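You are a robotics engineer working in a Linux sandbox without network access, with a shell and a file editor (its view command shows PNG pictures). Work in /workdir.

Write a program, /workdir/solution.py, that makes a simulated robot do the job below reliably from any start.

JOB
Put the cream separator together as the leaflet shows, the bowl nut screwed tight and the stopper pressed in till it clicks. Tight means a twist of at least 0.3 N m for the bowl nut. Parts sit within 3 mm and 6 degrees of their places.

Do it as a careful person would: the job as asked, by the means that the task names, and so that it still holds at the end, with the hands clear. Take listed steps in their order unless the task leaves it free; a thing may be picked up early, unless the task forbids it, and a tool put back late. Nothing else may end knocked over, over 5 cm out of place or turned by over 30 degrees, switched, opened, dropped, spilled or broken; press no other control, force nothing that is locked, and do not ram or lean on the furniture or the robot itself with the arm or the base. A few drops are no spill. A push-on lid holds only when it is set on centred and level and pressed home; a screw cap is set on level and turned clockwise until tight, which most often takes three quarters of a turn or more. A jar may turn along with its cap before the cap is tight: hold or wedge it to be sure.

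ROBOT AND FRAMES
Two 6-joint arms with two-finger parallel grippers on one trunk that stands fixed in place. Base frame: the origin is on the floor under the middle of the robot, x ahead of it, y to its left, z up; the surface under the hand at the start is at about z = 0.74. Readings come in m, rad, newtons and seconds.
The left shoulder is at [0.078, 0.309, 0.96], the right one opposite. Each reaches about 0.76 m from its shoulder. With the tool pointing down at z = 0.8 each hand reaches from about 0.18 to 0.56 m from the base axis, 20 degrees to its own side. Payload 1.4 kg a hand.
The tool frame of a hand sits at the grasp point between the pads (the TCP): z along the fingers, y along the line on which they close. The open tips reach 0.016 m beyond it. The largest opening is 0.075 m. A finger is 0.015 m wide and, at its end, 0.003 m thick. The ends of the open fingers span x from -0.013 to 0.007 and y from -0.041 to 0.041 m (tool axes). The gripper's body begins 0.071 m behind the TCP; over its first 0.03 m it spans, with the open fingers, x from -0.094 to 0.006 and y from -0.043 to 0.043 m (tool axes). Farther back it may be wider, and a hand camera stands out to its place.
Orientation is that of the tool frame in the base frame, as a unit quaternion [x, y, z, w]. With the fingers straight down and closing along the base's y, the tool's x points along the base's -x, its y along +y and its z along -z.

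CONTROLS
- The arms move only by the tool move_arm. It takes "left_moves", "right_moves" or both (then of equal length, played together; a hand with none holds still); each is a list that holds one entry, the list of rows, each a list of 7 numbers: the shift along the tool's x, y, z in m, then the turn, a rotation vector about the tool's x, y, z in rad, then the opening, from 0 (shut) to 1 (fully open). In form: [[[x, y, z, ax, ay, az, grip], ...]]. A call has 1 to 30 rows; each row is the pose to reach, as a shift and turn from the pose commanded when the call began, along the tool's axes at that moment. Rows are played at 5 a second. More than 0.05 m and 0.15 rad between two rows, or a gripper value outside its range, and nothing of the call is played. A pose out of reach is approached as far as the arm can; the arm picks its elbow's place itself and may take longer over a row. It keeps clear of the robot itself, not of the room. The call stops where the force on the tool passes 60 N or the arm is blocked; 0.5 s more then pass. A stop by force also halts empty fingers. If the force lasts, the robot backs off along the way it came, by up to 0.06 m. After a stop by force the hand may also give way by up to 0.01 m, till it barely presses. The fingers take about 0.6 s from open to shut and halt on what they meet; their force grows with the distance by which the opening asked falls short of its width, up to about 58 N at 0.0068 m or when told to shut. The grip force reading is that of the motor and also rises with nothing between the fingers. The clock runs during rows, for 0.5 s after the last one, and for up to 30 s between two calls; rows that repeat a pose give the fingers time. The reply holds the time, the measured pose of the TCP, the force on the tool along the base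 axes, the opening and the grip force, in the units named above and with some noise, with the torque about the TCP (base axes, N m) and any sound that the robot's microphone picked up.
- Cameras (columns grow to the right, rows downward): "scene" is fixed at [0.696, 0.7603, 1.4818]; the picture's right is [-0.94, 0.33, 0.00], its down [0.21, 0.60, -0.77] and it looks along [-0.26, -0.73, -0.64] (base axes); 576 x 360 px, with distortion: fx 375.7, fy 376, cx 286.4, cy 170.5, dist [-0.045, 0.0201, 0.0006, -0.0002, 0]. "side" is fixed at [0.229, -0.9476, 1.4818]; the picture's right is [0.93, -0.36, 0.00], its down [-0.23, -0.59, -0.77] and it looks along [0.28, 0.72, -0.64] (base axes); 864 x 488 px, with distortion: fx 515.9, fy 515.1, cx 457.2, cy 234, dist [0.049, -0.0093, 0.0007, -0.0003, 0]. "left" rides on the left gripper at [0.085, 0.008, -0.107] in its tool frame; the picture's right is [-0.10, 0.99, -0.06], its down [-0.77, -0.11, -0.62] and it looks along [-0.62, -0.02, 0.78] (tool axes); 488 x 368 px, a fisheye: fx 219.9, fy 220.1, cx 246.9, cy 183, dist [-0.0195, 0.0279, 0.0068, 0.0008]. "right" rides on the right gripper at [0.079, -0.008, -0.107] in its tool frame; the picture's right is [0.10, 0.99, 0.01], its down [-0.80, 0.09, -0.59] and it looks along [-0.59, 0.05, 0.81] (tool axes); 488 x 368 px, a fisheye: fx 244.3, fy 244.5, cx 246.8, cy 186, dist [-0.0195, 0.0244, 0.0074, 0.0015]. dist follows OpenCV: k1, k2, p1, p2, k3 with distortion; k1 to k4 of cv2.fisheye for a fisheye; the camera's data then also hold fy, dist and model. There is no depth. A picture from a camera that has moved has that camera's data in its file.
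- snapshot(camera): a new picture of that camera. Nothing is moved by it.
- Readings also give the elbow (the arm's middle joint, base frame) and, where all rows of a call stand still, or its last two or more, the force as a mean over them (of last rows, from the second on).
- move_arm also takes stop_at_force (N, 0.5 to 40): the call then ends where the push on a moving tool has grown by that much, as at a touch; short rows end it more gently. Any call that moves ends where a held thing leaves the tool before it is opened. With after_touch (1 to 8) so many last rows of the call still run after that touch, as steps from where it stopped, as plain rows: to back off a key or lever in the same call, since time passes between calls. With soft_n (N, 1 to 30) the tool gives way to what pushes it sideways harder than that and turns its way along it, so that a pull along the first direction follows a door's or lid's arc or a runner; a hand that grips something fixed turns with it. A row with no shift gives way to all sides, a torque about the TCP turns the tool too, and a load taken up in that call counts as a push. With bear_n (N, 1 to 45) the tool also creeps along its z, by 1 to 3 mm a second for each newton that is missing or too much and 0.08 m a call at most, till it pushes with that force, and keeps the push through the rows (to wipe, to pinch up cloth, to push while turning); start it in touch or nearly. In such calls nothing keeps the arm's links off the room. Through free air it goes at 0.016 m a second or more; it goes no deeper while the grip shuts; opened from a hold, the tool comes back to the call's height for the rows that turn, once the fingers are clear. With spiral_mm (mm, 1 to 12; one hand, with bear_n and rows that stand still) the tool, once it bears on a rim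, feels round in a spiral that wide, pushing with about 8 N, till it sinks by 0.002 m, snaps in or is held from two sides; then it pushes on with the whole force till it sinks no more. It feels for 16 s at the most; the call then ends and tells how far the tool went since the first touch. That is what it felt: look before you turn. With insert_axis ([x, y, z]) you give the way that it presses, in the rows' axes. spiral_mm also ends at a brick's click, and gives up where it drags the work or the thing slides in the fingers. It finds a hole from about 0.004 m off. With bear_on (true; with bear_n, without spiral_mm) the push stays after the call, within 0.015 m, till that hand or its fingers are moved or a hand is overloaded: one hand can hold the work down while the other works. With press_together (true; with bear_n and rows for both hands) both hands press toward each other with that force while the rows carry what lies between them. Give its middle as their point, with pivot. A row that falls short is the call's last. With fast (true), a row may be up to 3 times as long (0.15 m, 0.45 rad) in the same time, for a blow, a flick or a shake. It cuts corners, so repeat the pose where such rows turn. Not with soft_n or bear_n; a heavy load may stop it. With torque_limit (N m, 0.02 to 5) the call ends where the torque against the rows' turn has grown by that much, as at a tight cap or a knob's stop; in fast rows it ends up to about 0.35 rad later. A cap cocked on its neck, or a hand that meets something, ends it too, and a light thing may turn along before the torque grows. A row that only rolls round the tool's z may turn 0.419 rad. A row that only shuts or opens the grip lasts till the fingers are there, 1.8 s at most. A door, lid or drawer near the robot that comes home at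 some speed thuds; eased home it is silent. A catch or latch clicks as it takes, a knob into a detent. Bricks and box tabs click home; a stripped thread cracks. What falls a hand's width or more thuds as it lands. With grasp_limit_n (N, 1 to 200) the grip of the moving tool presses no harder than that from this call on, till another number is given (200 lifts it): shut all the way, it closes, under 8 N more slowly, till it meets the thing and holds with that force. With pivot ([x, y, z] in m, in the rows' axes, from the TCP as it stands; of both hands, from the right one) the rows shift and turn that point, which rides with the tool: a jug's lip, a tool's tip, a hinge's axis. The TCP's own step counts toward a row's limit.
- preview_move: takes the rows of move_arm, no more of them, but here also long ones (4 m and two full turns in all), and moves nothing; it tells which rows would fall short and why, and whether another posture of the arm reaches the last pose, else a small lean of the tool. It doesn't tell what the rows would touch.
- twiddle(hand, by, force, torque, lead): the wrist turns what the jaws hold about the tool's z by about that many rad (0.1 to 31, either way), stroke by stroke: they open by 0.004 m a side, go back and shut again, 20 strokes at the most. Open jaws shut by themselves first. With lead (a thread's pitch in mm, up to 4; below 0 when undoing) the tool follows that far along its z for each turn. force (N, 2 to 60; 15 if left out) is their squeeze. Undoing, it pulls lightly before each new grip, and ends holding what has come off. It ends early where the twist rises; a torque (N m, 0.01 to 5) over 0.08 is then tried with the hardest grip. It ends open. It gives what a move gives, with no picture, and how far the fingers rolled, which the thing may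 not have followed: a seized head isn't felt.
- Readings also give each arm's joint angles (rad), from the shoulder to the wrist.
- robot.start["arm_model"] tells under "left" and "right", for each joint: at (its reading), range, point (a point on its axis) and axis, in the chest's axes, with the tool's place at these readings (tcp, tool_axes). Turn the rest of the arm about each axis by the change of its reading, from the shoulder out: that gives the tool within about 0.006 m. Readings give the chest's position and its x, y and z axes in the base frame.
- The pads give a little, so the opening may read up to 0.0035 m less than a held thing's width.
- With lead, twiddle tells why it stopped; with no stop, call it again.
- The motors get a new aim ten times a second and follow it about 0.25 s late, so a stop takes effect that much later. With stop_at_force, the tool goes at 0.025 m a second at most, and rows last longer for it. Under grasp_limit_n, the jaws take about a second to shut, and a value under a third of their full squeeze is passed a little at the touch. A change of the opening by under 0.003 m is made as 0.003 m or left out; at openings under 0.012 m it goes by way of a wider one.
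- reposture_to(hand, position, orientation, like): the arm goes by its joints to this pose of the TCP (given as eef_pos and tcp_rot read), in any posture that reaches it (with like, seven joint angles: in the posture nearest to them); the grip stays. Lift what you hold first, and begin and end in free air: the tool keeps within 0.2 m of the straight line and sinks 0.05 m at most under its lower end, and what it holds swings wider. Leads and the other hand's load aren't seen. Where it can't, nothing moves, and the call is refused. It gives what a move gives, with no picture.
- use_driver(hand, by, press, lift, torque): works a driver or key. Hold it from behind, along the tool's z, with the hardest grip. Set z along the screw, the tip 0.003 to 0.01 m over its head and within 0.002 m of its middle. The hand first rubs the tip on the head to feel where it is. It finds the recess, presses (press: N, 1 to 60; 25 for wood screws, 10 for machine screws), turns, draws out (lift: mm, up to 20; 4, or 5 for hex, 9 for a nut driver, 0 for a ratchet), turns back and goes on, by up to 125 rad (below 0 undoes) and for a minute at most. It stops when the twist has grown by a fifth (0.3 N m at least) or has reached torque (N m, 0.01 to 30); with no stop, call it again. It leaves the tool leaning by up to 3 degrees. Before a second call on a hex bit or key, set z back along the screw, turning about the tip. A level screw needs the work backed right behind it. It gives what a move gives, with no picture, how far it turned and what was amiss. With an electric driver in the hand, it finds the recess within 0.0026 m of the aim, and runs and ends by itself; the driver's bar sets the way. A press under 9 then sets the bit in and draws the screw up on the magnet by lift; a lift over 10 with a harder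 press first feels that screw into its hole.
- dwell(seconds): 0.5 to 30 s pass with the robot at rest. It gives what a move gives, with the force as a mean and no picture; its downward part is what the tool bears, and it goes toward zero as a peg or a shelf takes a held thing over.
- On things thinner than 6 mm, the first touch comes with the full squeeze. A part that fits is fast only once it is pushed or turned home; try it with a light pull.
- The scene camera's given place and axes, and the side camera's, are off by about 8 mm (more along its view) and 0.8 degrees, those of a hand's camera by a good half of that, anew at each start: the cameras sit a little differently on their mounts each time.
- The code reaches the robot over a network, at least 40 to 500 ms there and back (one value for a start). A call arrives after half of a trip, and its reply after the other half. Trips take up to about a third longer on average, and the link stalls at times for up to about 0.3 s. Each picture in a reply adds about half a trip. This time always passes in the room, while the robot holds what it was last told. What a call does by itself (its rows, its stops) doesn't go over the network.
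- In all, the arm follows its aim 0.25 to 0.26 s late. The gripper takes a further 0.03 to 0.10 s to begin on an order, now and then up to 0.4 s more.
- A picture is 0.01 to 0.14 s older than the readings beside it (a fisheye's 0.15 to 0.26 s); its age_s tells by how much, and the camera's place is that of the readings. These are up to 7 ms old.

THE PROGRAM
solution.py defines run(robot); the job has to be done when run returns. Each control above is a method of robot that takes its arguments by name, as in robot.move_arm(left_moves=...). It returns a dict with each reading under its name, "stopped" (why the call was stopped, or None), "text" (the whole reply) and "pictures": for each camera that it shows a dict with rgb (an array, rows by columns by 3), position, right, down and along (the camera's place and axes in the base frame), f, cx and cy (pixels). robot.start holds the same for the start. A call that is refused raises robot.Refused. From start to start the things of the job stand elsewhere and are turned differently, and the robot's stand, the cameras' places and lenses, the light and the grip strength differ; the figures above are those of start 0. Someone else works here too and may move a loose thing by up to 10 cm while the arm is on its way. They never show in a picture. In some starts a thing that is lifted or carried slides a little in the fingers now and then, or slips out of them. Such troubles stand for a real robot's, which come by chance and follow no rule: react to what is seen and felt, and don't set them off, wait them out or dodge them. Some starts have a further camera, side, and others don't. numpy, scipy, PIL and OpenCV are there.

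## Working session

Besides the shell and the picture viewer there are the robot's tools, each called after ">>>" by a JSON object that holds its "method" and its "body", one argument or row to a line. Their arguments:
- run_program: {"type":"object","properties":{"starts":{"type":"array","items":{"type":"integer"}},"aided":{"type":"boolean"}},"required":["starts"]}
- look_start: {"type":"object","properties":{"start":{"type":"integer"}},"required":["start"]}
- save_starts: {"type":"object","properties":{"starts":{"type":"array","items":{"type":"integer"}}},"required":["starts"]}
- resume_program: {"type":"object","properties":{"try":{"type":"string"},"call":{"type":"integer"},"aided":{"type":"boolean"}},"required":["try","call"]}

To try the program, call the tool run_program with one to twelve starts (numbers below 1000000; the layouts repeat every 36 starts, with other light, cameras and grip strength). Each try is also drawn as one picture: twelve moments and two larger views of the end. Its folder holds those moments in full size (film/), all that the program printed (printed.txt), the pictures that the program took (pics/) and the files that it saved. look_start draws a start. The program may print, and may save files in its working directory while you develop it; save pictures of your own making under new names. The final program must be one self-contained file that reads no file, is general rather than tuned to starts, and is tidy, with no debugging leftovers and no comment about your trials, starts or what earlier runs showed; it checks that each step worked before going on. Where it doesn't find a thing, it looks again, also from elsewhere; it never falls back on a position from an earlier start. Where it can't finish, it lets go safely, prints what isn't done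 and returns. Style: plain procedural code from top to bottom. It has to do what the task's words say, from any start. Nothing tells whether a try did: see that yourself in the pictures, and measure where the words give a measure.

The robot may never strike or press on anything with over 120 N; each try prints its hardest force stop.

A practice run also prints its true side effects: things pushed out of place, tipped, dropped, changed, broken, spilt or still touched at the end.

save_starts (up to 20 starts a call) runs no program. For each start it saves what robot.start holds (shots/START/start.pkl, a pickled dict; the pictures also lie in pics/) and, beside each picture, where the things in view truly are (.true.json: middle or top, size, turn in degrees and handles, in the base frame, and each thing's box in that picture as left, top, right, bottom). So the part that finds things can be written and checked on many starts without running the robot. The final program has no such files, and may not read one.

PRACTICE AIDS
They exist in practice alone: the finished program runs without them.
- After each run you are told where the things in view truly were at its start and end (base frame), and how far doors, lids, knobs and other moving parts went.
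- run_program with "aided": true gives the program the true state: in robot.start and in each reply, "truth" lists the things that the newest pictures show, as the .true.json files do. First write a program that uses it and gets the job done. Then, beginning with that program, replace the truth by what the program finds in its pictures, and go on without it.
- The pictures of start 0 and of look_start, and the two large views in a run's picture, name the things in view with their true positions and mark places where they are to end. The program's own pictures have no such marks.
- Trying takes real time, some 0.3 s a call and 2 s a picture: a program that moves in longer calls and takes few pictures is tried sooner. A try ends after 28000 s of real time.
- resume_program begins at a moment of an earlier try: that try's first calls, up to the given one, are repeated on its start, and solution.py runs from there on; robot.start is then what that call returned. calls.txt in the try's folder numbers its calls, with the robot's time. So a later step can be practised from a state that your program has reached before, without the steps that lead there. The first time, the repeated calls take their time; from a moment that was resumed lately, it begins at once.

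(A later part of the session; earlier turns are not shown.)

```bash
cd /workdir/dev; cat src/b_see.py src/c_move.py
```

```text
# ---------------------------------------------------------------- seeing

def project(picture, points):
    """Pixels of points given in the camera's frame."""
    off = norm(points[..., :2]) + 1e-12
    angle = np.minimum(np.arctan2(off, points[..., 2]), 1.5)
    bent = angle * np.polyval([*picture["dist"][3::-1], 1], angle * angle) / off
    return points[..., :2] * bent[..., None] * [picture["f"], picture["fy"]] + [picture["cx"], picture["cy"]]


def in_view(picture, pixels):
    rows, columns = picture["rgb"].shape[:2]
    inside = norm(pixels - [picture["cx"], picture["cy"]]) < 0.47 * columns
    return inside & (pixels[..., 1] > 3) & (pixels[..., 1] < rows - 4)


def sample(image, pixels, how=cv2.INTER_LINEAR):
    return cv2.remap(image, pixels.astype(np.float32), None, how, borderMode=cv2.BORDER_REPLICATE)


def edge_field(image):
    """Strength of the edges times the cosine and sine of twice and four times their direction."""
    gx, gy = cv2.Sobel(image, -1, 1, 0) / 8, cv2.Sobel(image, -1, 0, 1) / 8
    xx, xy, yy = (gx * gx).mean(2), (gx * gy).mean(2), (gy * gy).mean(2)
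    power = xx + yy + 1e-6
    c, s = (xx - yy) / power, 2 * xy / power
    return np.dstack([c, s, c * c - s * s, 2 * c * s]) * (power / (power + 9))[..., None]


def edge_weights(normals):
    angle = np.arctan2(normals[..., 1], normals[..., 0])
    return np.stack([np.cos(2 * angle), np.sin(2 * angle), np.cos(4 * angle), np.sin(4 * angle)], -1) / 2


def prepare(picture, hand):
    image = cv2.GaussianBlur(np.sqrt(picture["rgb"].astype(np.float32) + 12) * 22, (0, 0), 0.6)
    field = edge_field(image)
    blurred = {blur: cv2.GaussianBlur(field, (0, 0), blur) for blur in (4.0, 2.0, 1.0)}
    return dict(picture, hand=hand, image=image, field=field, blurred=blurred,
                arms={name: dict(arm) for name, arm in arms.items()})


def behind(body, points, eye):
    """Which of the points a solid or block hides from the eye, all in its own frame."""
    ray = eye - points
    if "planes" in body:
        depth = points @ body["planes"][:, :3].T + body["planes"][:, 3] - 0.0012
        rate = ray @ body["planes"][:, :3].T + 1e-12
        enter = np.where(rate < 0, -depth / rate, 0).max(1)
        leave = np.where(rate > 0, -depth / rate, 1).min(1)
        return (np.maximum(enter, 0) < leave) & (enter < 0.9)
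    hidden = np.zeros(len(points), bool)
    radius, height = body["profile"].max(0)
    near = norm(np.cross(unit(ray), eye - [0, 0, height / 2])) < np.hypot(radius, height / 2)
    if near.any():
        points, length, ray = points[near], norm(ray[near])[:, None], unit(ray[near])
        r, z = body["profile"][:-1].T
        dr, dz = np.diff(body["profile"], axis=0).T
        dz = np.where(abs(dz) < 1e-6, 1e-6, dz)
        e, f = r + dr / dz * (points[:, 2:] - z), dr / dz * ray[:, 2:]
        a = (ray[:, :2] ** 2).sum(1)[:, None] - f * f + 1e-15
        b = (points[:, :2] * ray[:, :2]).sum(1)[:, None] - e * f
        root = b * b - a * ((points[:, :2] ** 2).sum(1)[:, None] - e * e)
        along = (np.sqrt(np.maximum(root, 0)) * [[[1]], [[-1]]] - b) / a
        share = (points[:, 2:] + along * ray[:, 2:] - z) / dz
        hidden[near] = ((root > 0) & (along > 0.0004) & (along < length) & (abs(share - 0.5) <= 0.5)).any((0, 2))
    return hidden


def concealed(points, eye, screens):
    hidden = np.zeros(len(points), bool)
    for body, place in screens:
        local = apply(inv(place), np.vstack([points, eye]))
        hidden |= behind(body, local[:-1], local[-1])
    return hidden


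def outline(kind, eye, step):
    """Points on a shape's edges and contours as seen from the eye, and their directions, in its own frame."""
    form, points, tangents, probes = SHAPES[kind], [], [], []
    for body in form["solids"]:
        x, y, z = apply(inv(body["place"]), eye[None])[0]
        rows = []
        for (r0, z0), (r1, z1) in zip(body["profile"], body["profile"][1:]):
            if r0 > 0:
                count = int(np.clip(2 * np.pi * r0 / step, 10, 80))
                rows += [(r0, z0, k * 2 * np.pi / count, 0, 0, 1) for k in range(count)]
            if z1 - z0 > 0.002:
                grazing = (r0 + (r1 - r0) / (z1 - z0) * (z - z0)) / (np.hypot(x, y) + 1e-9)
                count = int(np.clip(np.hypot(r1 - r0, z1 - z0) / step * 0.8, 1, 20)) * (abs(grazing) < 0.98)
                for share, side in itertools.product((np.arange(count) + 0.5) / max(count, 1), (1, -1)):
                    rows.append((r0 + share * (r1 - r0), z0 + share * (z1 - z0),
                                 np.arctan2(y, x) + side * np.arccos(grazing), r1 - r0, z1 - z0, 0))
        r, z, angle, dr, dz, round_ = np.array(rows).T
        c, s, out = np.cos(angle), np.sin(angle), 1.01 - 0.01 * round_
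        points.append(apply(body["place"], np.c_[r * c, r * s, z]))
        probes.append(apply(body["place"], np.c_[r * c * out, r * s * out, z]))
        tangents.append(np.c_[dr * c - round_ * s, dr * s + round_ * c, dz] @ body["place"][:3, :3].T)
    for start, end in form["lines"]:
        count = int(np.clip(norm(end - start) / step, 2, 30))
        points.append(start + np.outer((np.arange(count) + 0.5) / count, end - start))
        probes.append(points[-1])
        tangents.append(np.tile(end - start, (count, 1)))
    shown = ~concealed(np.vstack(probes), eye, [(body, body["place"]) for body in form["solids"]])
    return np.vstack(points)[shown], unit(np.vstack(tangents))[shown]


def screens_for(thing):
    """Everything that may hide a thing from a camera."""
    if thing["kind"] == "fingers":
        return []
    return bodies(t for t in things if t is not thing) + arm_blocks("left") + arm_blocks("right") + TRUNK


def visible_outline(picture, kind, camera, pose, screens):
    eye = (inv(pose) @ camera)[:3, 3]
    points, tangents = outline(kind, eye, 2.5 * norm(eye) / picture["f"])
    shown = in_view(picture, project(picture, apply(inv(camera) @ pose, points)))
    if shown.any():
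        shown[shown] = ~concealed(apply(pose, points[shown]), camera[:3, 3], screens)
    return points[shown], tangents[shown], shown.mean()


def trace(picture, relative, points, tangents):
    """Pixels and normals of outline points, and how the pixels move with the thing's pose and size."""
    moved = np.stack([points, points + 1e-5 * tangents, *(points + 1e-5 * axis for axis in np.eye(3))])
    pixels = project(picture, apply(relative, moved))
    rates = (pixels[1:] - pixels[0]).transpose(1, 2, 0) / 1e-5
    normals = unit(rates[:, ::-1, 0] * [-1, 1])
    shift = rates[..., 1:]
    return pixels[0], normals, np.dstack([shift, np.cross(points[:, None], shift), shift @ points[..., None]])


def nearest_edges(picture, pixels, normals, reach):
    """Distance in pixels along each normal to the likeliest edge, and a weight for its strength."""
    steps = np.arange(-np.ceil(2 * reach) - 1, np.ceil(2 * reach) + 1.1, 0.5)
    across = pixels[:, None] + steps[:, None] * normals[:, None]
    along = (normals[:, ::-1] * [1, -1])[:, None]
    colour = sum(sample(picture["image"], across + k * along, cv2.INTER_CUBIC) for k in (-1, 0, 1)) / 3
    slope = np.sqrt(((colour[:, 2:] - colour[:, :-2]) ** 2).mean(2))
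    before, here, after = slope[:, :-2], slope[:, 1:-1], slope[:, 2:]
    strength = np.where((here >= before) & (here > after) & (here > 2), here / (here + 5), 0)
    best = np.arange(len(pixels)), (strength * np.exp(-0.5 * (steps[2:-2] / reach) ** 2)).argmax(1)
    offset = steps[2:-2] + 0.25 * (before - after) / np.minimum(before - 2 * here + after, -1e-6)
    return np.where(strength[best] > 0, offset[best], 0), strength[best]


def guesses(picture, pixels, normals, rates, doubt):
    """A few changes of pose, within the doubt, that bring an outline onto edges; searched from coarse to fine."""
    rng = np.random.default_rng(0)
    some = rng.permutation(len(pixels))[:160]
    pixels, weights, rates = pixels[some], edge_weights(normals[some]).astype(np.float32), rates[some]
    across = np.einsum("ni,nij->nj", normals[some], rates)
    metric, tight = across.T @ across / len(some), np.linalg.inv(doubt)
    extent = np.sqrt(np.trace(metric @ doubt))
    kept, spread = np.zeros((1, 7)), 2 * doubt
    for blur in [b for b in picture["blurred"] if b < 0.6 * extent or b == 1.0]:
        count = 12000 if blur == 4.0 and extent > 10 else 1500
        tries = kept[rng.integers(len(kept), size=count)] + rng.normal(size=(count, 7)) @ np.linalg.cholesky(spread).T
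        tries[:len(kept)] = kept
        found = sample(picture["blurred"][blur], pixels + (tries @ rates.reshape(-1, 7).T).reshape(count, -1, 2))
        score = found.reshape(count, -1) @ weights.ravel() * np.exp(-0.01 * ((tries @ tight) * tries).sum(1))
        kept, enough = [], 0.75 * score.max()
        while len(kept) < (3 if blur == 1.0 else 8) and (not kept or score.max() > abs(enough)):
            kept.append(tries[score.argmax()])
            score[(((tries - kept[-1]) @ metric) * (tries - kept[-1])).sum(1) < 1.5 * blur ** 2] = -np.inf
        kept, spread = np.array(kept), np.linalg.inv(tight + 3 * metric / blur ** 2)
    return kept


def fit_outline(picture, relative, points, tangents, change, doubt, reaches):
    """Draws an outline onto the nearest edges. Gives the change of pose, its information and the match."""
    tight = np.linalg.inv(doubt)
    for reach in reaches:
        pixels, normals, rates = trace(picture, scaled(relative @ twist(change[:6]), 1 + change[6]), points, tangents)
        offset, strength = nearest_edges(picture, pixels, normals, reach)
        across, step = np.einsum("ni,nij->nj", normals, rates), np.zeros(7)
        for _ in range(3):
            miss = offset - across @ step
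            weight = strength / (1 + (miss / (0.45 * reach)) ** 2) * min(1.5, 200 / len(points))
            information = across.T @ (across * weight[:, None])
            step = np.linalg.solve(information + tight, across.T @ (weight * offset) - tight @ change)
        change = change + step
    aligned = (sample(picture["field"], pixels[None])[0] * edge_weights(normals)).sum(1)
    return change, information, np.mean(np.maximum(aligned, 0) * (strength > 0) * np.exp(-miss ** 2))


def measure(picture, thing):
    """Looks for a thing near its expected place in a picture; None if too little of it is in view."""
    hand, x = picture["hand"], known["x"]
    camera, pose, screens = camera_pose(hand), scaled(pose_of(thing), size_of(thing)), screens_for(thing)
    points, tangents, share = visible_outline(picture, thing["kind"], camera, pose, screens)
    if len(points) < 15 or share < 0.15:
        return None
    varied = np.vstack([x, x + 1e-6 * np.eye(len(x))])
    seen, sizes = inv(camera_pose(hand, varied)) @ pose_of(thing, varied), size_of(thing, varied)
    slope = np.c_[untwist(inv(seen[0]) @ seen[1:]), sizes[1:] / sizes[0] - 1].T / 1e-6
    slope[:3] /= sizes[0]
    flaw = np.r_[np.full(3, 0.0001 + 0.0008 * norm(seen[0, :3, 3])), np.full(3, 0.004), 0.003]
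    doubt = slope @ known["P"] @ slope.T + np.diag(flaw ** 2)
    relative, tight = inv(camera) @ pose, np.linalg.inv(doubt)
    fits = [fit_outline(picture, relative, points, tangents, guess, doubt, (2.0, 1.3, 1.0))
            for guess in guesses(picture, *trace(picture, relative, points, tangents), doubt)]
    change = max(fits, key=lambda fit: fit[2] * np.exp(-0.01 * fit[0] @ tight @ fit[0]))[0]
    points, tangents, share = visible_outline(picture, thing["kind"], camera, pose @ twist(change[:6]), screens)
    if len(points) < 15:
        return None
    change, information, match = fit_outline(picture, relative, points, tangents, change, doubt, (1.3, 1.0, 1.0))
    return {"change": change, "information": information, "match": match, "share": share, "count": len(points),
            "surprise": change @ tight @ change, "slope": slope, "tight": tight}


def believe(seen):
    gain = known["P"] @ seen["slope"].T @ seen["tight"]
    learnt = np.linalg.inv(seen["tight"]) - np.linalg.inv(seen["tight"] + seen["information"])
    known["x"] = known["x"] + gain @ seen["change"]
    known["P"] = known["P"] - gain @ learnt @ gain.T
    known["P"] = (known["P"] + known["P"].T) / 2


def convincing(seen):
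    return seen is not None and seen["match"] > 0.2 and seen["surprise"] < 30


# ---------------------------------------------------------------- moving

OPEN = 0.075
LAG = np.array([2.0, 4.0, 2.4, 1.3, 1.6, 1.5]) * 1e-3
STIFFNESS = np.array([80, 80, 80, 10, 10, 10])


class Trouble(Exception):
    """A step did not work."""


def read_pose(reply, hand):
    return twist(np.r_[reply[hand + "_eef_pos"], Rotation.from_quat(reply[hand + "_tcp_rot"]).as_rotvec()])


def shake(hand, q):
    """The farther an arm moves, the less is known of its wobble."""
    wobble, kept = ARM[hand][26:], np.exp(-0.008 - norm(q - arms[hand]["q"]))
    known["x"][wobble] *= kept
    known["P"][wobble, :] *= kept
    known["P"][:, wobble] *= kept
    known["P"][wobble, wobble] += (1 - kept ** 2) * ARM_SIGMA[26:] ** 2


def doubt_place(hand, sigma):
    known["P"][ARM[hand][11:14], ARM[hand][11:14]] += sigma ** 2


def note(reply):
    known["clicked"] |= any(sound in reply["text"].partition("heard")[2] for sound in ("snap", "click"))
    for hand, arm in arms.items():
        q = solve(inv(SHOULDER[hand]) @ read_pose(reply, hand))
        shake(hand, q)
        arm.update(slack=np.clip(arm["slack"] + (q[0] - arm["q"][0]) / PLAY, -1, 1), still=norm(q - arm["q"]) < 0.003,
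                   q=q, aim=arm["aim"] if arm["touching"] else q, width=reply[hand + "_grip_width"])


def give(q):
    """How far the joints' aims must lie ahead for the fingertips to press straight down with one newton."""
    tips = links(q[..., None, :] + 1e-6 * np.eye(7, 6))[-1] @ [0, 0, 0.012, 1]
    return (tips[..., 6:, 2] - tips[..., :6, 2]) / 1e-6 / STIFFNESS


def play(hand, path, width=None, force=0.0, touching=False, **options):
    """Runs through joint poses, one a row, aiming ahead of each joint by what its friction makes it lag.

    The downward push changes to force on the way, or is given for each row. In free air the place where the arm
    comes to rest counts as its aim, which takes up its sag; in touch the aim is remembered, so that the next move
    takes the strain off.
    """
    arm = arms[hand]
    arm["order"] = arm["order"] if width is None else float(np.clip(width / OPEN, 0, 1))
    forces = force if np.ndim(force) else np.linspace(arm["force"], force, len(path) + 1)[1:]
    for first in range(0, len(path), 29):
        aims, pushes = np.vstack([arm["aim"], *path[first:first + 29]]), np.r_[arm["force"], forces[first:first + 29]]
        lags, run_up, slack = [arm["lag"]], np.zeros(6), arm["slack"]
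        for step in np.diff(aims, axis=0):
            run_up = np.clip(run_up + step, -0.0008, 0.0008)
            lags.append(np.where(abs(run_up) > 0.0007, LAG * np.sign(run_up), lags[-1]))
            slack = np.clip(slack + step[0] / PLAY, -1, 1)
        tools = links(aims + lags + give(aims) * pushes[:, None])[-1]
        rows = [[*map(float, row), arm["order"]] for row in untwist(inv(tools[0]) @ tools[1:]).round(6)]
        reply = known["robot"].move_arm(**{hand + "_moves": [rows + rows[-1:]]}, **options)
        if reply["stopped"]:
            arm.update(touching=False, lag=np.zeros(6), force=0.0)
            note(reply)
            if "torque" in reply["stopped"]:
                break
            raise Trouble("the %s arm was %s" % (hand, reply["stopped"]))
        arm.update(touching=touching or pushes[-1] > 0, aim=aims[-1], lag=lags[-1], force=pushes[-1])
        note(reply)
        if np.ptp(aims[:, 0]) > 0.03:
            arm["slack"] = slack
    return reply


def paced(path, speed=1.0):
    """Rows along a dense joint path, easing in and out."""
    tools = links(path)[-1]
    steps = untwist(inv(tools[:-1]) @ tools[1:])
    way = np.r_[0, np.cumsum(np.maximum(norm(steps[:, :3]) / 0.04, norm(steps[:, 3:]) / 0.125) / speed + 1e-9)]
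    for count in itertools.count(1):
        rates = np.minimum(1, np.minimum(0.4 * np.arange(1, count + 1), 0.12 * np.arange(count, 0, -1) ** 2))
        if rates.sum() >= way[-1]:
            marks = np.cumsum(rates) / rates.sum() * way[-1]
            return np.stack([np.interp(marks, way, joint) for joint in path.T], -1)


def aimed_pose(hand):
    return hand_pose(hand, arms[hand]["aim"])


def follow(hand, poses):
    """Joint path through poses that begin where the tool is, taking up the first joint's play."""
    arm = arms[hand]
    path = joints_for(hand, poses, arm["slack"])
    if leeway(path[-1]) < -0.012:
        raise Trouble("a pose is out of reach")
    swing = path[-1, 0] - path[0, 0]
    if abs(swing) > 0.0006:
        path[1:, 0] += (PLAY + known["x"][ARM[hand][10]]) * (np.sign(swing) - arm["slack"])
    return path


def sweep(hand, poses, speed=0.5, **options):
    """Takes the tool through these poses; the other arm gives way first if need be."""
    path = follow(hand, poses)
    if room(hand, path[::4], arm_blocks(OTHER[hand]), table=False).min() < 0.02:
        park(OTHER[hand])
    return play(hand, paced(path, speed), **options)


def glide(hand, pose, speed=0.5, **options):
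    here = aimed_pose(hand)
    return sweep(hand, here @ twist(np.linspace(0, 1, 25)[:, None] * untwist(inv(here) @ pose)), speed, **options)


def settle(hand, pose, within):
    for share in (1.0, 0.7, 0.6, 0.6):
        here = hand_pose(hand)
        miss = untwist(inv(here) @ pose)
        if norm((pose[:3, 3] - here[:3, 3]) * [1, 1, 0.8]) < within and norm(miss[3:]) < 0.01 + 5 * within:
            break
        glide(hand, here @ twist(share * miss), 0.1 + 3 * norm(miss[:3]))


def set_fingers(hand, width, **options):
    return play(hand, [arms[hand]["aim"]], width, touching=True, **options)


def held_by(hand):
    return next((thing for thing in things if thing["parent"] == hand), None)


def cloud_of(kind):
    points = []
    for body in SHAPES[kind]["solids"]:
        corners = body["profile"]
        for r, z in np.vstack([corners[1:], (corners[1:] + corners[:-1]) / 2]):
            if r > 0.6 * corners[:, 0].max() or z in (0, corners[:, 1].max()):
                angle = np.linspace(0, 2 * np.pi, 4 + int(r / 0.004), endpoint=False)
                points.append(apply(body["place"], np.c_[r * np.cos(angle), r * np.sin(angle), z + 0 * angle]))
    return np.vstack(points)


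def distances(points, obstacles, table=True):
    """For each row of points, the least distance from the obstacles, up to 5 cm."""
    flat = points.reshape(-1, 3).astype(np.float32)
    least = np.minimum(flat[:, 2] - known["x"][TABLE] * table, 0.05)
    columns = flat.T.copy()
    for body, place in obstacles:
        corners = apply(place, body["corners"])
        near = np.arange(len(flat))
        for axis in (2, 1, 0):
            values = columns[axis, near] if axis < 2 else columns[axis]
            near = near[(values > corners[:, axis].min() - 0.05) & (values < corners[:, axis].max() + 0.05)]
        local = apply(inv(place), flat[near])
        if "planes" in body:
            gap = (local @ body["planes"][:, :3].T + body["planes"][:, 3]).max(1)
        else:
            cell = np.c_[local[:, 2] + 0.06, norm(local[:, :2])] * 2000 + 0.5
            gap = body["distance"][tuple(np.clip(cell.astype(int), 0, np.array(body["distance"].shape) - 1).T)]
        least[near] = np.minimum(least[near], gap)
    return least.reshape(points.shape[:-1]).min(-1, initial=0.05)


def surroundings(hand, without=()):
    chosen = [t for t in things if t["parent"] != hand and not any(t is other for other in without)]
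    return bodies(chosen) + arm_blocks(OTHER[hand]) + TRUNK


def cloud_of_blocks(blocks):
    return np.concatenate([apply(place, b["cloud"]) for b, place in blocks], -2)


def held_cloud(hand):
    """Points, in the tool's frame, on what a hand holds."""
    thing = held_by(hand)
    if not thing:
        return np.zeros((0, 3))
    return apply(inv(hand_pose(hand)) @ scaled(pose_of(thing), size_of(thing)), cloud_of(thing["kind"]))


def room(hand, q, obstacles=None, table=True):
    """Clearance of the arm, and of what it holds, at each of these joint poses."""
    cloud = np.vstack([cloud_of_blocks(hand_blocks(hand, arms[hand]["width"])), held_cloud(hand)])
    points = np.hstack([cloud_of_blocks(link_blocks(hand, q)[1:]), apply(hand_pose(hand, q), cloud)])
    return distances(points, obstacles or surroundings(hand), table)


def between(a, b):
    return np.linspace(a, b, 3 + int(norm((b - a) * [1, 1, 1, 0.6, 0.5, 0.4]) / 0.04))


def route(hand, goal):
    """Joint path to the goal that keeps clear of everything, or None."""
    ends = np.array([arms[hand]["aim"], goal])
    end_poses, end_room = hand_pose(hand, ends), room(hand, ends)
    rng = np.random.default_rng(0)
    share = np.r_[np.repeat([0, 1], 4), np.clip(rng.uniform(-0.3, 1.3, 150), 0, 1)][:, None]
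    shift = rng.normal([-0.02, 0, 0.07], [0.06, 0.06, 0.06], (len(share), 3))
    shift[:8] = [(0, 0, z) for z in (0.025, 0.05, 0.09, 0.14)] * 2
    raised = frame(*shift.T) @ hand_pose(hand, ends[0] + share * (ends[1] - ends[0]))
    nodes = joints_for(hand, np.vstack([raised, raised @ frame(ry=-0.35)]))
    nodes = nodes[leeway(nodes) > 0][:120]
    nodes = np.vstack([ends, nodes[room(hand, nodes) > 0.02]])
    cost = norm((nodes[:, None] - nodes) * [1, 1, 1, 0.5, 0.4, 0.3]) + 0.05
    checked = {}
    for _ in range(250):
        total = cost[0][:, None] + cost + cost[1]
        first, second = np.unravel_index(total.argmin(), total.shape)
        if not np.isfinite(total[first, second]):
            break
        legs = [leg for leg in ((0, first), (first, second), (second, 1)) if leg[0] != leg[1]]
        for a, b in legs:
            if (a, b) not in checked:
                path = between(nodes[a], nodes[b])
                away = norm(hand_pose(hand, path)[:, None, :3, 3] - end_poses[:, :3, 3])
                if (room(hand, path) < np.minimum(0.022, (end_room - 0.003 + 0.15 * away).min(1))).any():
                    cost[a, b] = cost[b, a] = np.inf
                    break
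                checked[a, b] = path
        else:
            return np.vstack([checked[leg] for leg in legs])
    return None


def travel(hand, goal, width=None):
    path = route(hand, goal)
    if path is None and park(OTHER[hand]):
        path = route(hand, goal)
    if path is None:
        raise Trouble("no clear way for the %s arm" % hand)
    play(hand, paced(path, 0.8 if held_by(hand) else 1.0), width)
    doubt_place(hand, 0.0015)


def rest_joints(hand):
    return solve(frame(0.24, 0.08 * SIDES[hand], 0.06) @ attitude(0.3 * SIDES[hand], 0.3))


def park(hand):
    """Takes an arm out to its side; tells whether it had to move."""
    path = route(hand, rest_joints(hand)) if norm(arms[hand]["q"] - rest_joints(hand)) > 0.1 else None
    if path is not None:
        play(hand, paced(path))
    return path is not None


def begin(robot):
    things.clear()
    known.update(robot=robot, done=[], shunned=[], goal=(None, None), rounds=0, clicked=False, stuck=False,
                 x=np.r_[1, 0.74, np.zeros(64)],
                 P=np.diag(np.r_[0.05, 0.008, ARM_SIGMA, ARM_SIGMA] ** 2))
    for hand in SIDES:
        picture, tool, camera = robot.start["pictures"][hand], read_pose(robot.start, hand), np.eye(4)
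        camera[:3] = np.c_[picture["right"], picture["down"], picture["along"], picture["position"]]
        q = solve(inv(SHOULDER[hand]) @ tool)
        arms[hand] = {"q": q, "aim": q, "force": 0.0, "slack": 0.0, "lag": np.zeros(6), "order": 1.0,
                      "touching": False, "still": True,
                      "width": robot.start[hand + "_grip_width"], "mount": twist(untwist(inv(tool) @ camera))}


def photograph(hand):
    """Pictures lag behind the readings, so the arm has to have come to rest."""
    for _ in range(5):
        if not arms[hand]["still"]:
            note(known["robot"].dwell(seconds=0.5))
    return prepare(known["robot"].snapshot(camera=hand)["pictures"][hand], hand)
```

```bash
cd /workdir/dev; cat src/d_find.py
```

```text
# ---------------------------------------------------------------- finding things

SURVEY = [(0.30, 0.25, 1.00, 0.1, 0.05), (0.30, 0.30, 0.98, -1.3, 0.0), (0.34, 0.00, 1.00, -0.1, 0.6),
          (0.40, 0.10, 1.04, -0.6, 0.5), (0.53, 0.10, 1.02, -0.3, 0.5), (0.47, 0.19, 1.00, -1.1, 0.4),
          (0.54, 0.34, 1.01, 0.0, 0.38), (0.36, 0.42, 1.00, 0.7, 0.15)]
CELL = 0.0025
GRID = np.dstack(np.meshgrid(np.arange(0.12, 0.96, CELL), np.arange(-0.8, 0.72, CELL)))
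RINGS = {"spindle": [(34, 3), (27, 4.5), (8.5, 66)], "disc": [(29, 0.7), (14, 17), (8.5, 17)],
         "top disc": [(29, 1), (11.8, 30), (9.4, 30)], "hood": [(33.5, 23), (16, 53), (9.2, 53)],
         "nut": [(14.5, 10), (9, 12)], "milk spout": [(55, 43), (51.8, 43), (22.5, 48)],
         "cream spout": [(55, 30), (51.8, 30), (18, 25)], "float chamber": [(55, 46), (51.8, 46), (27, 22)],
         "float": [(24, 9), (24, 3), (7, 23)], "hopper": [(100, 81), (96.8, 81), (53.2, 10)],
         "stopper": [(11.8, 81), (11.8, 70), (10, 17)]}
BY_SIZE = ("hopper", "cream spout", "milk spout", "float chamber", "top disc", "disc", "stopper", "hood", "spindle",
           "float", "nut")
YELLOW = ("top disc", "nut", "cream spout")
RACKED = {"disc": 26, "top disc": 26, "stopper": 24}


def recall(picture):
    """Sets the arms' readings to those of a picture."""
    for hand in SIDES:
        if (arms[hand]["q"] != picture["arms"][hand]["q"]).any():
            shake(hand, picture["arms"][hand]["q"])
        arms[hand].update(picture["arms"][hand])


def sight(picture, thing):
    """Updates a thing from a picture. Gives how well it matched, or None if it is out of sight."""
    seen = measure(picture, thing)
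    if convincing(seen):
        believe(seen)
    return seen and seen["match"] * (seen["surprise"] < 30)


def from_above(picture, height):
    """The picture laid flat on a level plane, and how well it shows each spot of that plane."""
    recall(picture)
    camera = camera_pose(picture["hand"])
    plane = np.dstack([GRID, np.full(GRID.shape[:2], height)])
    pixels = project(picture, apply(inv(camera), plane))
    some = plane[2::4, 2::4]
    free = ~concealed(some.reshape(-1, 3), camera[:3, 3], arm_blocks("left") + arm_blocks("right") + TRUNK)
    free = cv2.resize(free.reshape(some.shape[:2]).astype(np.float32), GRID.shape[1::-1]) > 0.9
    quality = np.minimum(1, 4 * (0.3 / norm(plane - camera[:3, 3])) ** 4) * free * in_view(picture, pixels)
    return sample(picture["image"], pixels), quality.astype(np.float32), camera[:3, 3]


def peaks(score, count, apart):
    score, found = score.copy(), []
    for _ in range(count):
        found.append(GRID[np.unravel_index(score.argmax(), score.shape)])
        score[norm(GRID - found[-1]) < apart] = -np.inf
    return found


def ring_votes(views, kind, lift):
    """For each spot of the table, how well the circles of a thing that stood there would show."""
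    votes, weights, scale = 0, 0.7, known["x"][SCALE]
    for (field, quality, eye), (radius, height) in itertools.product(views, RINGS[kind]):
        grown = 1 / (1 - (lift + height) * MM * scale / (eye[2] - known["x"][TABLE]))
        size = radius * MM * scale * grown / CELL
        x, y = np.meshgrid(*[np.arange(-int(size) - 3, int(size) + 4)] * 2)
        ring, angle = np.exp(-(np.hypot(x, y) - size) ** 2), 2 * np.arctan2(y, x)
        ring /= ring.sum()
        vote = cv2.filter2D(field[0], -1, ring * np.cos(angle)) + cv2.filter2D(field[1], -1, ring * np.sin(angle))
        cells = (eye[:2] + (GRID - eye[:2]) * grown - GRID[0, 0]) / CELL
        votes = votes + sample(vote, cells)
        weights = weights + sample(cv2.blur(quality, (int(2 * size),) * 2), cells)
    return votes / weights


def pipe_heading(pictures, kind, spot):
    """The turn of a spout at which its pipe shows best."""
    angles, score = np.arange(0, 2 * np.pi, 0.03), 0
    sides = np.array([(0, y, z) for y in (-7, 7) for z in range(8, 72, 6)]) * MM
    poses = scaled(frame(*spot, rz=angles), known["x"][SCALE]) @ SHAPES[kind]["solids"][1]["place"]
    for picture in pictures:
        recall(picture)
        camera = camera_pose(picture["hand"])
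        pixels, ahead = (project(picture, apply(inv(camera) @ poses, sides + [0, 0, k])) for k in (0, MM))
        hidden = concealed(apply(poses, sides).reshape(-1, 3), camera[:3, 3], arm_blocks(picture["hand"]))
        aligned = (sample(picture["blurred"][1.0], pixels) * edge_weights((ahead - pixels)[..., ::-1] * [1, -1])).sum(2)
        aligned *= in_view(picture, pixels) & ~hidden.reshape(aligned.shape)
        score = score + aligned.reshape(len(angles), 2, -1).mean(2).min(1)
    return angles[np.argmax(score)]


def radius_of(kind):
    return SHAPES[kind]["solids"][0]["profile"][:, 0].max() * known["x"][SCALE]


def height_of(kind):
    return SHAPES[kind]["solids"][0]["profile"][:, 1].max() * known["x"][SCALE]


def snapshot_of_knowledge():
    return known["x"].copy(), known["P"].copy(), [dict(thing) for thing in things], list(things)


def restore(saved):
    known["x"], known["P"], things[:] = saved[0].copy(), saved[1].copy(), saved[3]
    for thing, copy in zip(things, saved[2]):
        thing.update(copy)


def overall(matches):
    matches = [match for match in matches if match is not None]
    return sum(matches) / (len(matches) + 0.5)


def warmth(picture, thing):
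    """How yellow the visible points of a thing look: near 0.8 for brass, 0.3 for steel, below 0 for blue."""
    r, z = SHAPES[thing["kind"]]["solids"][0]["profile"].T
    ring = np.c_[r[1:] + r[:-1], 0 * r[1:], z[1:] + z[:-1]] / 2 * size_of(thing)
    points = apply(pose_of(thing) @ frame(rz=np.arange(12) * np.pi / 6), ring).reshape(-1, 3)
    camera = camera_pose(picture["hand"])
    pixels = project(picture, apply(inv(camera), points))
    red, _, blue = sample(picture["rgb"], pixels[None])[0].T + 5.0
    return (1 - blue / red)[in_view(picture, pixels) & ~concealed(points, camera[:3, 3], screens_for(thing))]


def try_out(kind, pose, pictures, sigma):
    """Adds a thing at about this pose and follows it through the pictures; gives how well shape and colour match."""
    thing, matches, colours = add_thing(kind, "table", pose, sigma), [], []
    for picture in pictures:
        recall(picture)
        matches.append(sight(picture, thing))
        if kind != "stopper":
            colours.extend(warmth(picture, thing))
    wrong = (np.median(colours) - 0.55) * (-1 if kind in YELLOW else 1) if colours else -1
    return overall(matches) * np.interp(wrong, [-0.05, 0.1], [1, 0.5])


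def keep_best(kind, tries, sigma, count):
    """Tries each pose in its pictures and keeps up to count things that match."""
    trials, before = [], snapshot_of_knowledge()
    for pose, pictures in tries:
        trials.append((try_out(kind, pose, pictures, sigma), pose_of(things[-1]), pictures))
        restore(before)
    trials.sort(key=lambda trial: -trial[0])
    say(kind, [(round(float(t[0]), 2), *t[1][:2, 3].round(2).tolist()) for t in trials[count - 1:count + 2]])
    for score, pose, pictures in trials:
        taken = any(t["kind"] == kind and norm(pose_of(t)[:2, 3] - pose[:2, 3]) < 0.03 for t in things)
        if count and score > 0.25 and not taken:
            try_out(kind, pose, pictures, sigma)
            count -= 1


def find(kind, pictures, views, lifts):
    """Looks for the missing parts of a kind, standing upright at one of these heights over the table."""
    tries = []
    for lift in lifts:
        votes = ring_votes(views, kind, lift)
        for other in things:
            if SHAPES[other["kind"]]["solids"] and not (other["kind"] == "peg" and lift == RACKED.get(kind)):
                votes[norm(GRID - pose_of(other)[:2, 3]) < 0.8 * (radius_of(other["kind"]) + radius_of(kind))] = -1
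        for spot in peaks(votes, 12 if "disc" in kind else 7, radius_of(kind)):
            cell = tuple(np.round((spot - GRID[0, 0]) / CELL).astype(int)[::-1])
            rank = [-cv2.blur(view[1], (15, 15))[cell] / np.hypot(norm(view[2][:2] - spot), 0.14) for view in views]
            best = [pictures[k] for k in np.argsort(rank)[:5]]
            spot = (*spot, known["x"][TABLE] + mm(lift))
            tries.append((frame(*spot, rz=pipe_heading(best, kind, spot) if "spout" in kind else 0.0), best))
    keep_best(kind, tries, STANDING, missing(kind))


def lock_on_base(pictures):
    """First calibration of an arm: finds the red base in one picture and follows it through the others."""
    trials, before = [], snapshot_of_knowledge()
    for first in range(len(pictures)):
        ordered = pictures[first:] + pictures[:first]
        if not named("base"):
            flat, quality, _ = from_above(ordered[0], known["x"][TABLE] + 0.09)
            red = np.clip((flat[..., 0] - flat[..., 1]) / flat[..., 0] - 0.1, 0, 0.12) * (quality > 0.2)
            spot = peaks(cv2.GaussianBlur(red, (0, 0), 0.03 / CELL), 1, 0)[0]
            add_thing("base", "table", frame(*spot, known["x"][TABLE]), STANDING * [5, 5, 1, 1, 1, 1])
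        score = 0
        for picture in ordered:
            recall(picture)
            score += sight(picture, named("base")) or 0
        trials.append((score, snapshot_of_knowledge()))
        restore(before)
    say('base', [round(float(t[0]), 2) for t in trials])
    score, best = max(trials, key=lambda trial: trial[0])
    restore(best)
    return score > 0.8


def flatten(pictures):
    views = []
    for picture in pictures:
        flat, quality, eye = from_above(picture, known["x"][TABLE])
        views.append((edge_field(flat).transpose(2, 0, 1)[:2] * quality, quality, eye))
    return views


def review(pictures):
    """Runs the filter afresh over the pictures, looking for each thing where it is now thought to be."""
    known["P"] = np.diag(np.r_[0.05, 0.008, ARM_SIGMA, ARM_SIGMA, np.zeros(len(known["x"]) - 66)] ** 2)
    for thing in things:
        known["P"][thing["at"], thing["at"]] = STANDING ** 2
    lasting = np.r_[ARM["left"][:26], ARM["right"][:26]]
    pull = known["x"][lasting] / known["P"][lasting, lasting]
    for picture in pictures[::2]:
        recall(picture)
        fingers = add_thing("fingers", picture["hand"], hand_pose(picture["hand"]), np.zeros(6))
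        sight(picture, fingers)
        forget(fingers)
        known["x"], known["P"] = known["x"][:-6], known["P"][:-6, :-6]
    for picture in pictures:
        recall(picture)
        take_in(picture)
    known["x"] -= known["P"][:, lasting] @ pull


def take_in(picture):
    """Updates all things near the camera. The first one fixes the camera, so others lead if the rest fit badly."""
    eye = camera_pose(picture["hand"])[:3, 3]
    for thing in things:
        thing["match"] = None
    near = [t for t in things if t["kind"] in ("base", *ORDER) and norm(pose_of(t)[:3, 3] - eye) < 0.5]
    near.sort(key=lambda t: norm(pose_of(t)[:3, 3] - eye) / radius_of(t["kind"]))
    trials, before = [], snapshot_of_knowledge()
    for lead in range(4):
        restore(before)
        for thing in near[lead:lead + 1] + near[:lead] + near[lead + 1:]:
            thing["match"] = sight(picture, thing)
        near = [t for t in near if lead or t["match"] is not None]
        matches = [t["match"] or 0 for t in near]
        trials.append((sum(matches), snapshot_of_knowledge()))
        if lead + 1 >= len(near) or min(matches[:5]) > 0.35:
            break
    restore(max(trials, key=lambda trial: trial[0])[1])


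def edge_votes(pictures, poses, points, tangents, blur):
    """For each pose, how well these outline points lie on edges in the pictures."""
    score = np.zeros(len(poses))
    for picture, first in itertools.product(pictures, range(0, len(poses), 4000)):
        recall(picture)
        relative = np.float32(inv(camera_pose(picture["hand"])) @ poses[first:first + 4000])
        pixels, ahead = (project(picture, apply(relative, np.float32(points + k * tangents))) for k in (0, MM))
        aligned = sample(picture["blurred"][blur], pixels) * edge_weights((ahead - pixels)[..., ::-1] * [1, -1])
        score[first:first + 4000] += (aligned.sum(2) * in_view(picture, pixels)).mean(1)
    return score


def find_leaflet(pictures):
    """The leaflet's stand leans behind the parts; the arms have to keep off it."""
    rng = np.random.default_rng(0)
    tries = rng.uniform([0.5, -0.5, -0.3, 0.92], [0.95, 0.5, 0.3, 1.08], (30000, 4))
    for blur in (4.0, 4.0, 2.0):
        poses = frame(*tries.T[:2], known["x"][TABLE], rz=tries[:, 2])
        poses[:, :3, :3] *= tries[:, 3, None, None]
        best = tries[np.argsort(-edge_votes(pictures, poses, *outline("leaflet", np.zeros(3), 0.06), blur))[:20]]
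        tries = rng.normal(best, [0.005, 0.008, 0.02, 0.02], (100, 20, 4)).reshape(-1, 4)
    x, y, turn, size = best[0]
    add_thing("leaflet", "table", frame(x, y, known["x"][TABLE], rz=turn), STANDING)["size"] = size


def place_rack():
    """The rack is a board with a peg for each disc and for the stopper."""
    poses = [pose_of(thing) for thing in things if thing["kind"] in RACKED]
    spots = np.float32([pose[:2, 3] for pose in poses if pose[2, 3] > known["x"][TABLE] + 0.018])
    if len(spots) >= 6:
        middle, sides, angle = cv2.minAreaRect(spots)
        turn = (angle + 90 * (sides[0] > sides[1])) * DEG
        add_thing("rack", "table", frame(*middle, known["x"][TABLE], rz=turn), STANDING)


def look_round():
    """Pictures of the whole table by both hands; each round takes them from other places."""
    rng, pictures = np.random.default_rng(known["rounds"]), []
    scatter = np.array([0.03, 0.04, 0.02, 0.3, 0.1]) * min(known["rounds"], 1)
    known["rounds"] += 1
    for hand, side in SIDES.items():
        park(OTHER[hand])
        for x, y, z, yaw, pitch in SURVEY + rng.uniform(-scatter, scatter, (len(SURVEY), 5)):
            steps = np.arange(3)
            poses = frame(x, side * y, z + 0.03 * steps[:, None]) @ attitude(side * yaw, pitch + 0.15 * steps)
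            q = joints_for(hand, poses.reshape(-1, 4, 4))
            q = q[(leeway(q) > 0) & (room(hand, q) > 0.035)]
            path = route(hand, q[0]) if len(q) else None
            if path is not None:
                play(hand, paced(path), OPEN)
                pictures.append(photograph(hand))
    return pictures


def calibrate(pictures):
    """Finds the base and the large parts, and with them the errors of both arms."""
    things.clear()
    known["x"] = np.r_[1, 0.74, np.zeros(64)]
    review(pictures)
    for hand in SIDES:
        own = [picture for picture in pictures if picture["hand"] == hand]
        own.sort(key=lambda picture: abs(hand_pose(hand, picture["arms"][hand]["q"])[1, 3]))
        if not lock_on_base(own[:4]):
            things.clear()
            return
    views = flatten(pictures)
    for kind in BY_SIZE[:4]:
        find(kind, pictures, views, [0])
    for _ in range(2):
        review(pictures)


def missing(kind):
    loose = [thing for thing in things if thing["kind"] == kind and not thing["home"]]
    return ORDER.count(kind) - known["done"].count(kind) - len(loose)


def drop_stale(pictures):
    """Forgets the loose parts that are no longer where they were."""
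    loose = [(thing, []) for thing in things if thing["parent"] == "table" and thing["kind"] in ORDER]
    for picture in pictures:
        recall(picture)
        doubt_place(picture["hand"], 0.001)
        take_in(picture)
        for thing, matches in loose:
            matches.append(thing["match"])
    for thing, matches in loose:
        if overall(matches) < 0.22 and any(match is not None for match in matches):
            forget(thing)


def survey():
    """Looks over the table and finds the parts that are not accounted for."""
    pictures, fresh = look_round(), not known["done"] and len(things) < 12
    if fresh:
        calibrate(pictures)
    else:
        drop_stale(pictures)
    if named("base"):
        views = flatten(pictures)
        for kind in filter(missing, BY_SIZE):
            find(kind, pictures, views, [RACKED.get(kind, 0)])
        if not named("leaflet"):
            find_leaflet(pictures)
        if not named("rack"):
            place_rack()
        if fresh:
            review(pictures)
            known["area"] = cv2.convexHull(np.float32([pose_of(thing)[:2, 3] for thing in things]))
        for kind in filter(missing, BY_SIZE):
            find(kind, pictures, views, {0, 10, RACKED.get(kind, 0)})
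    recall(pictures[-1])
```

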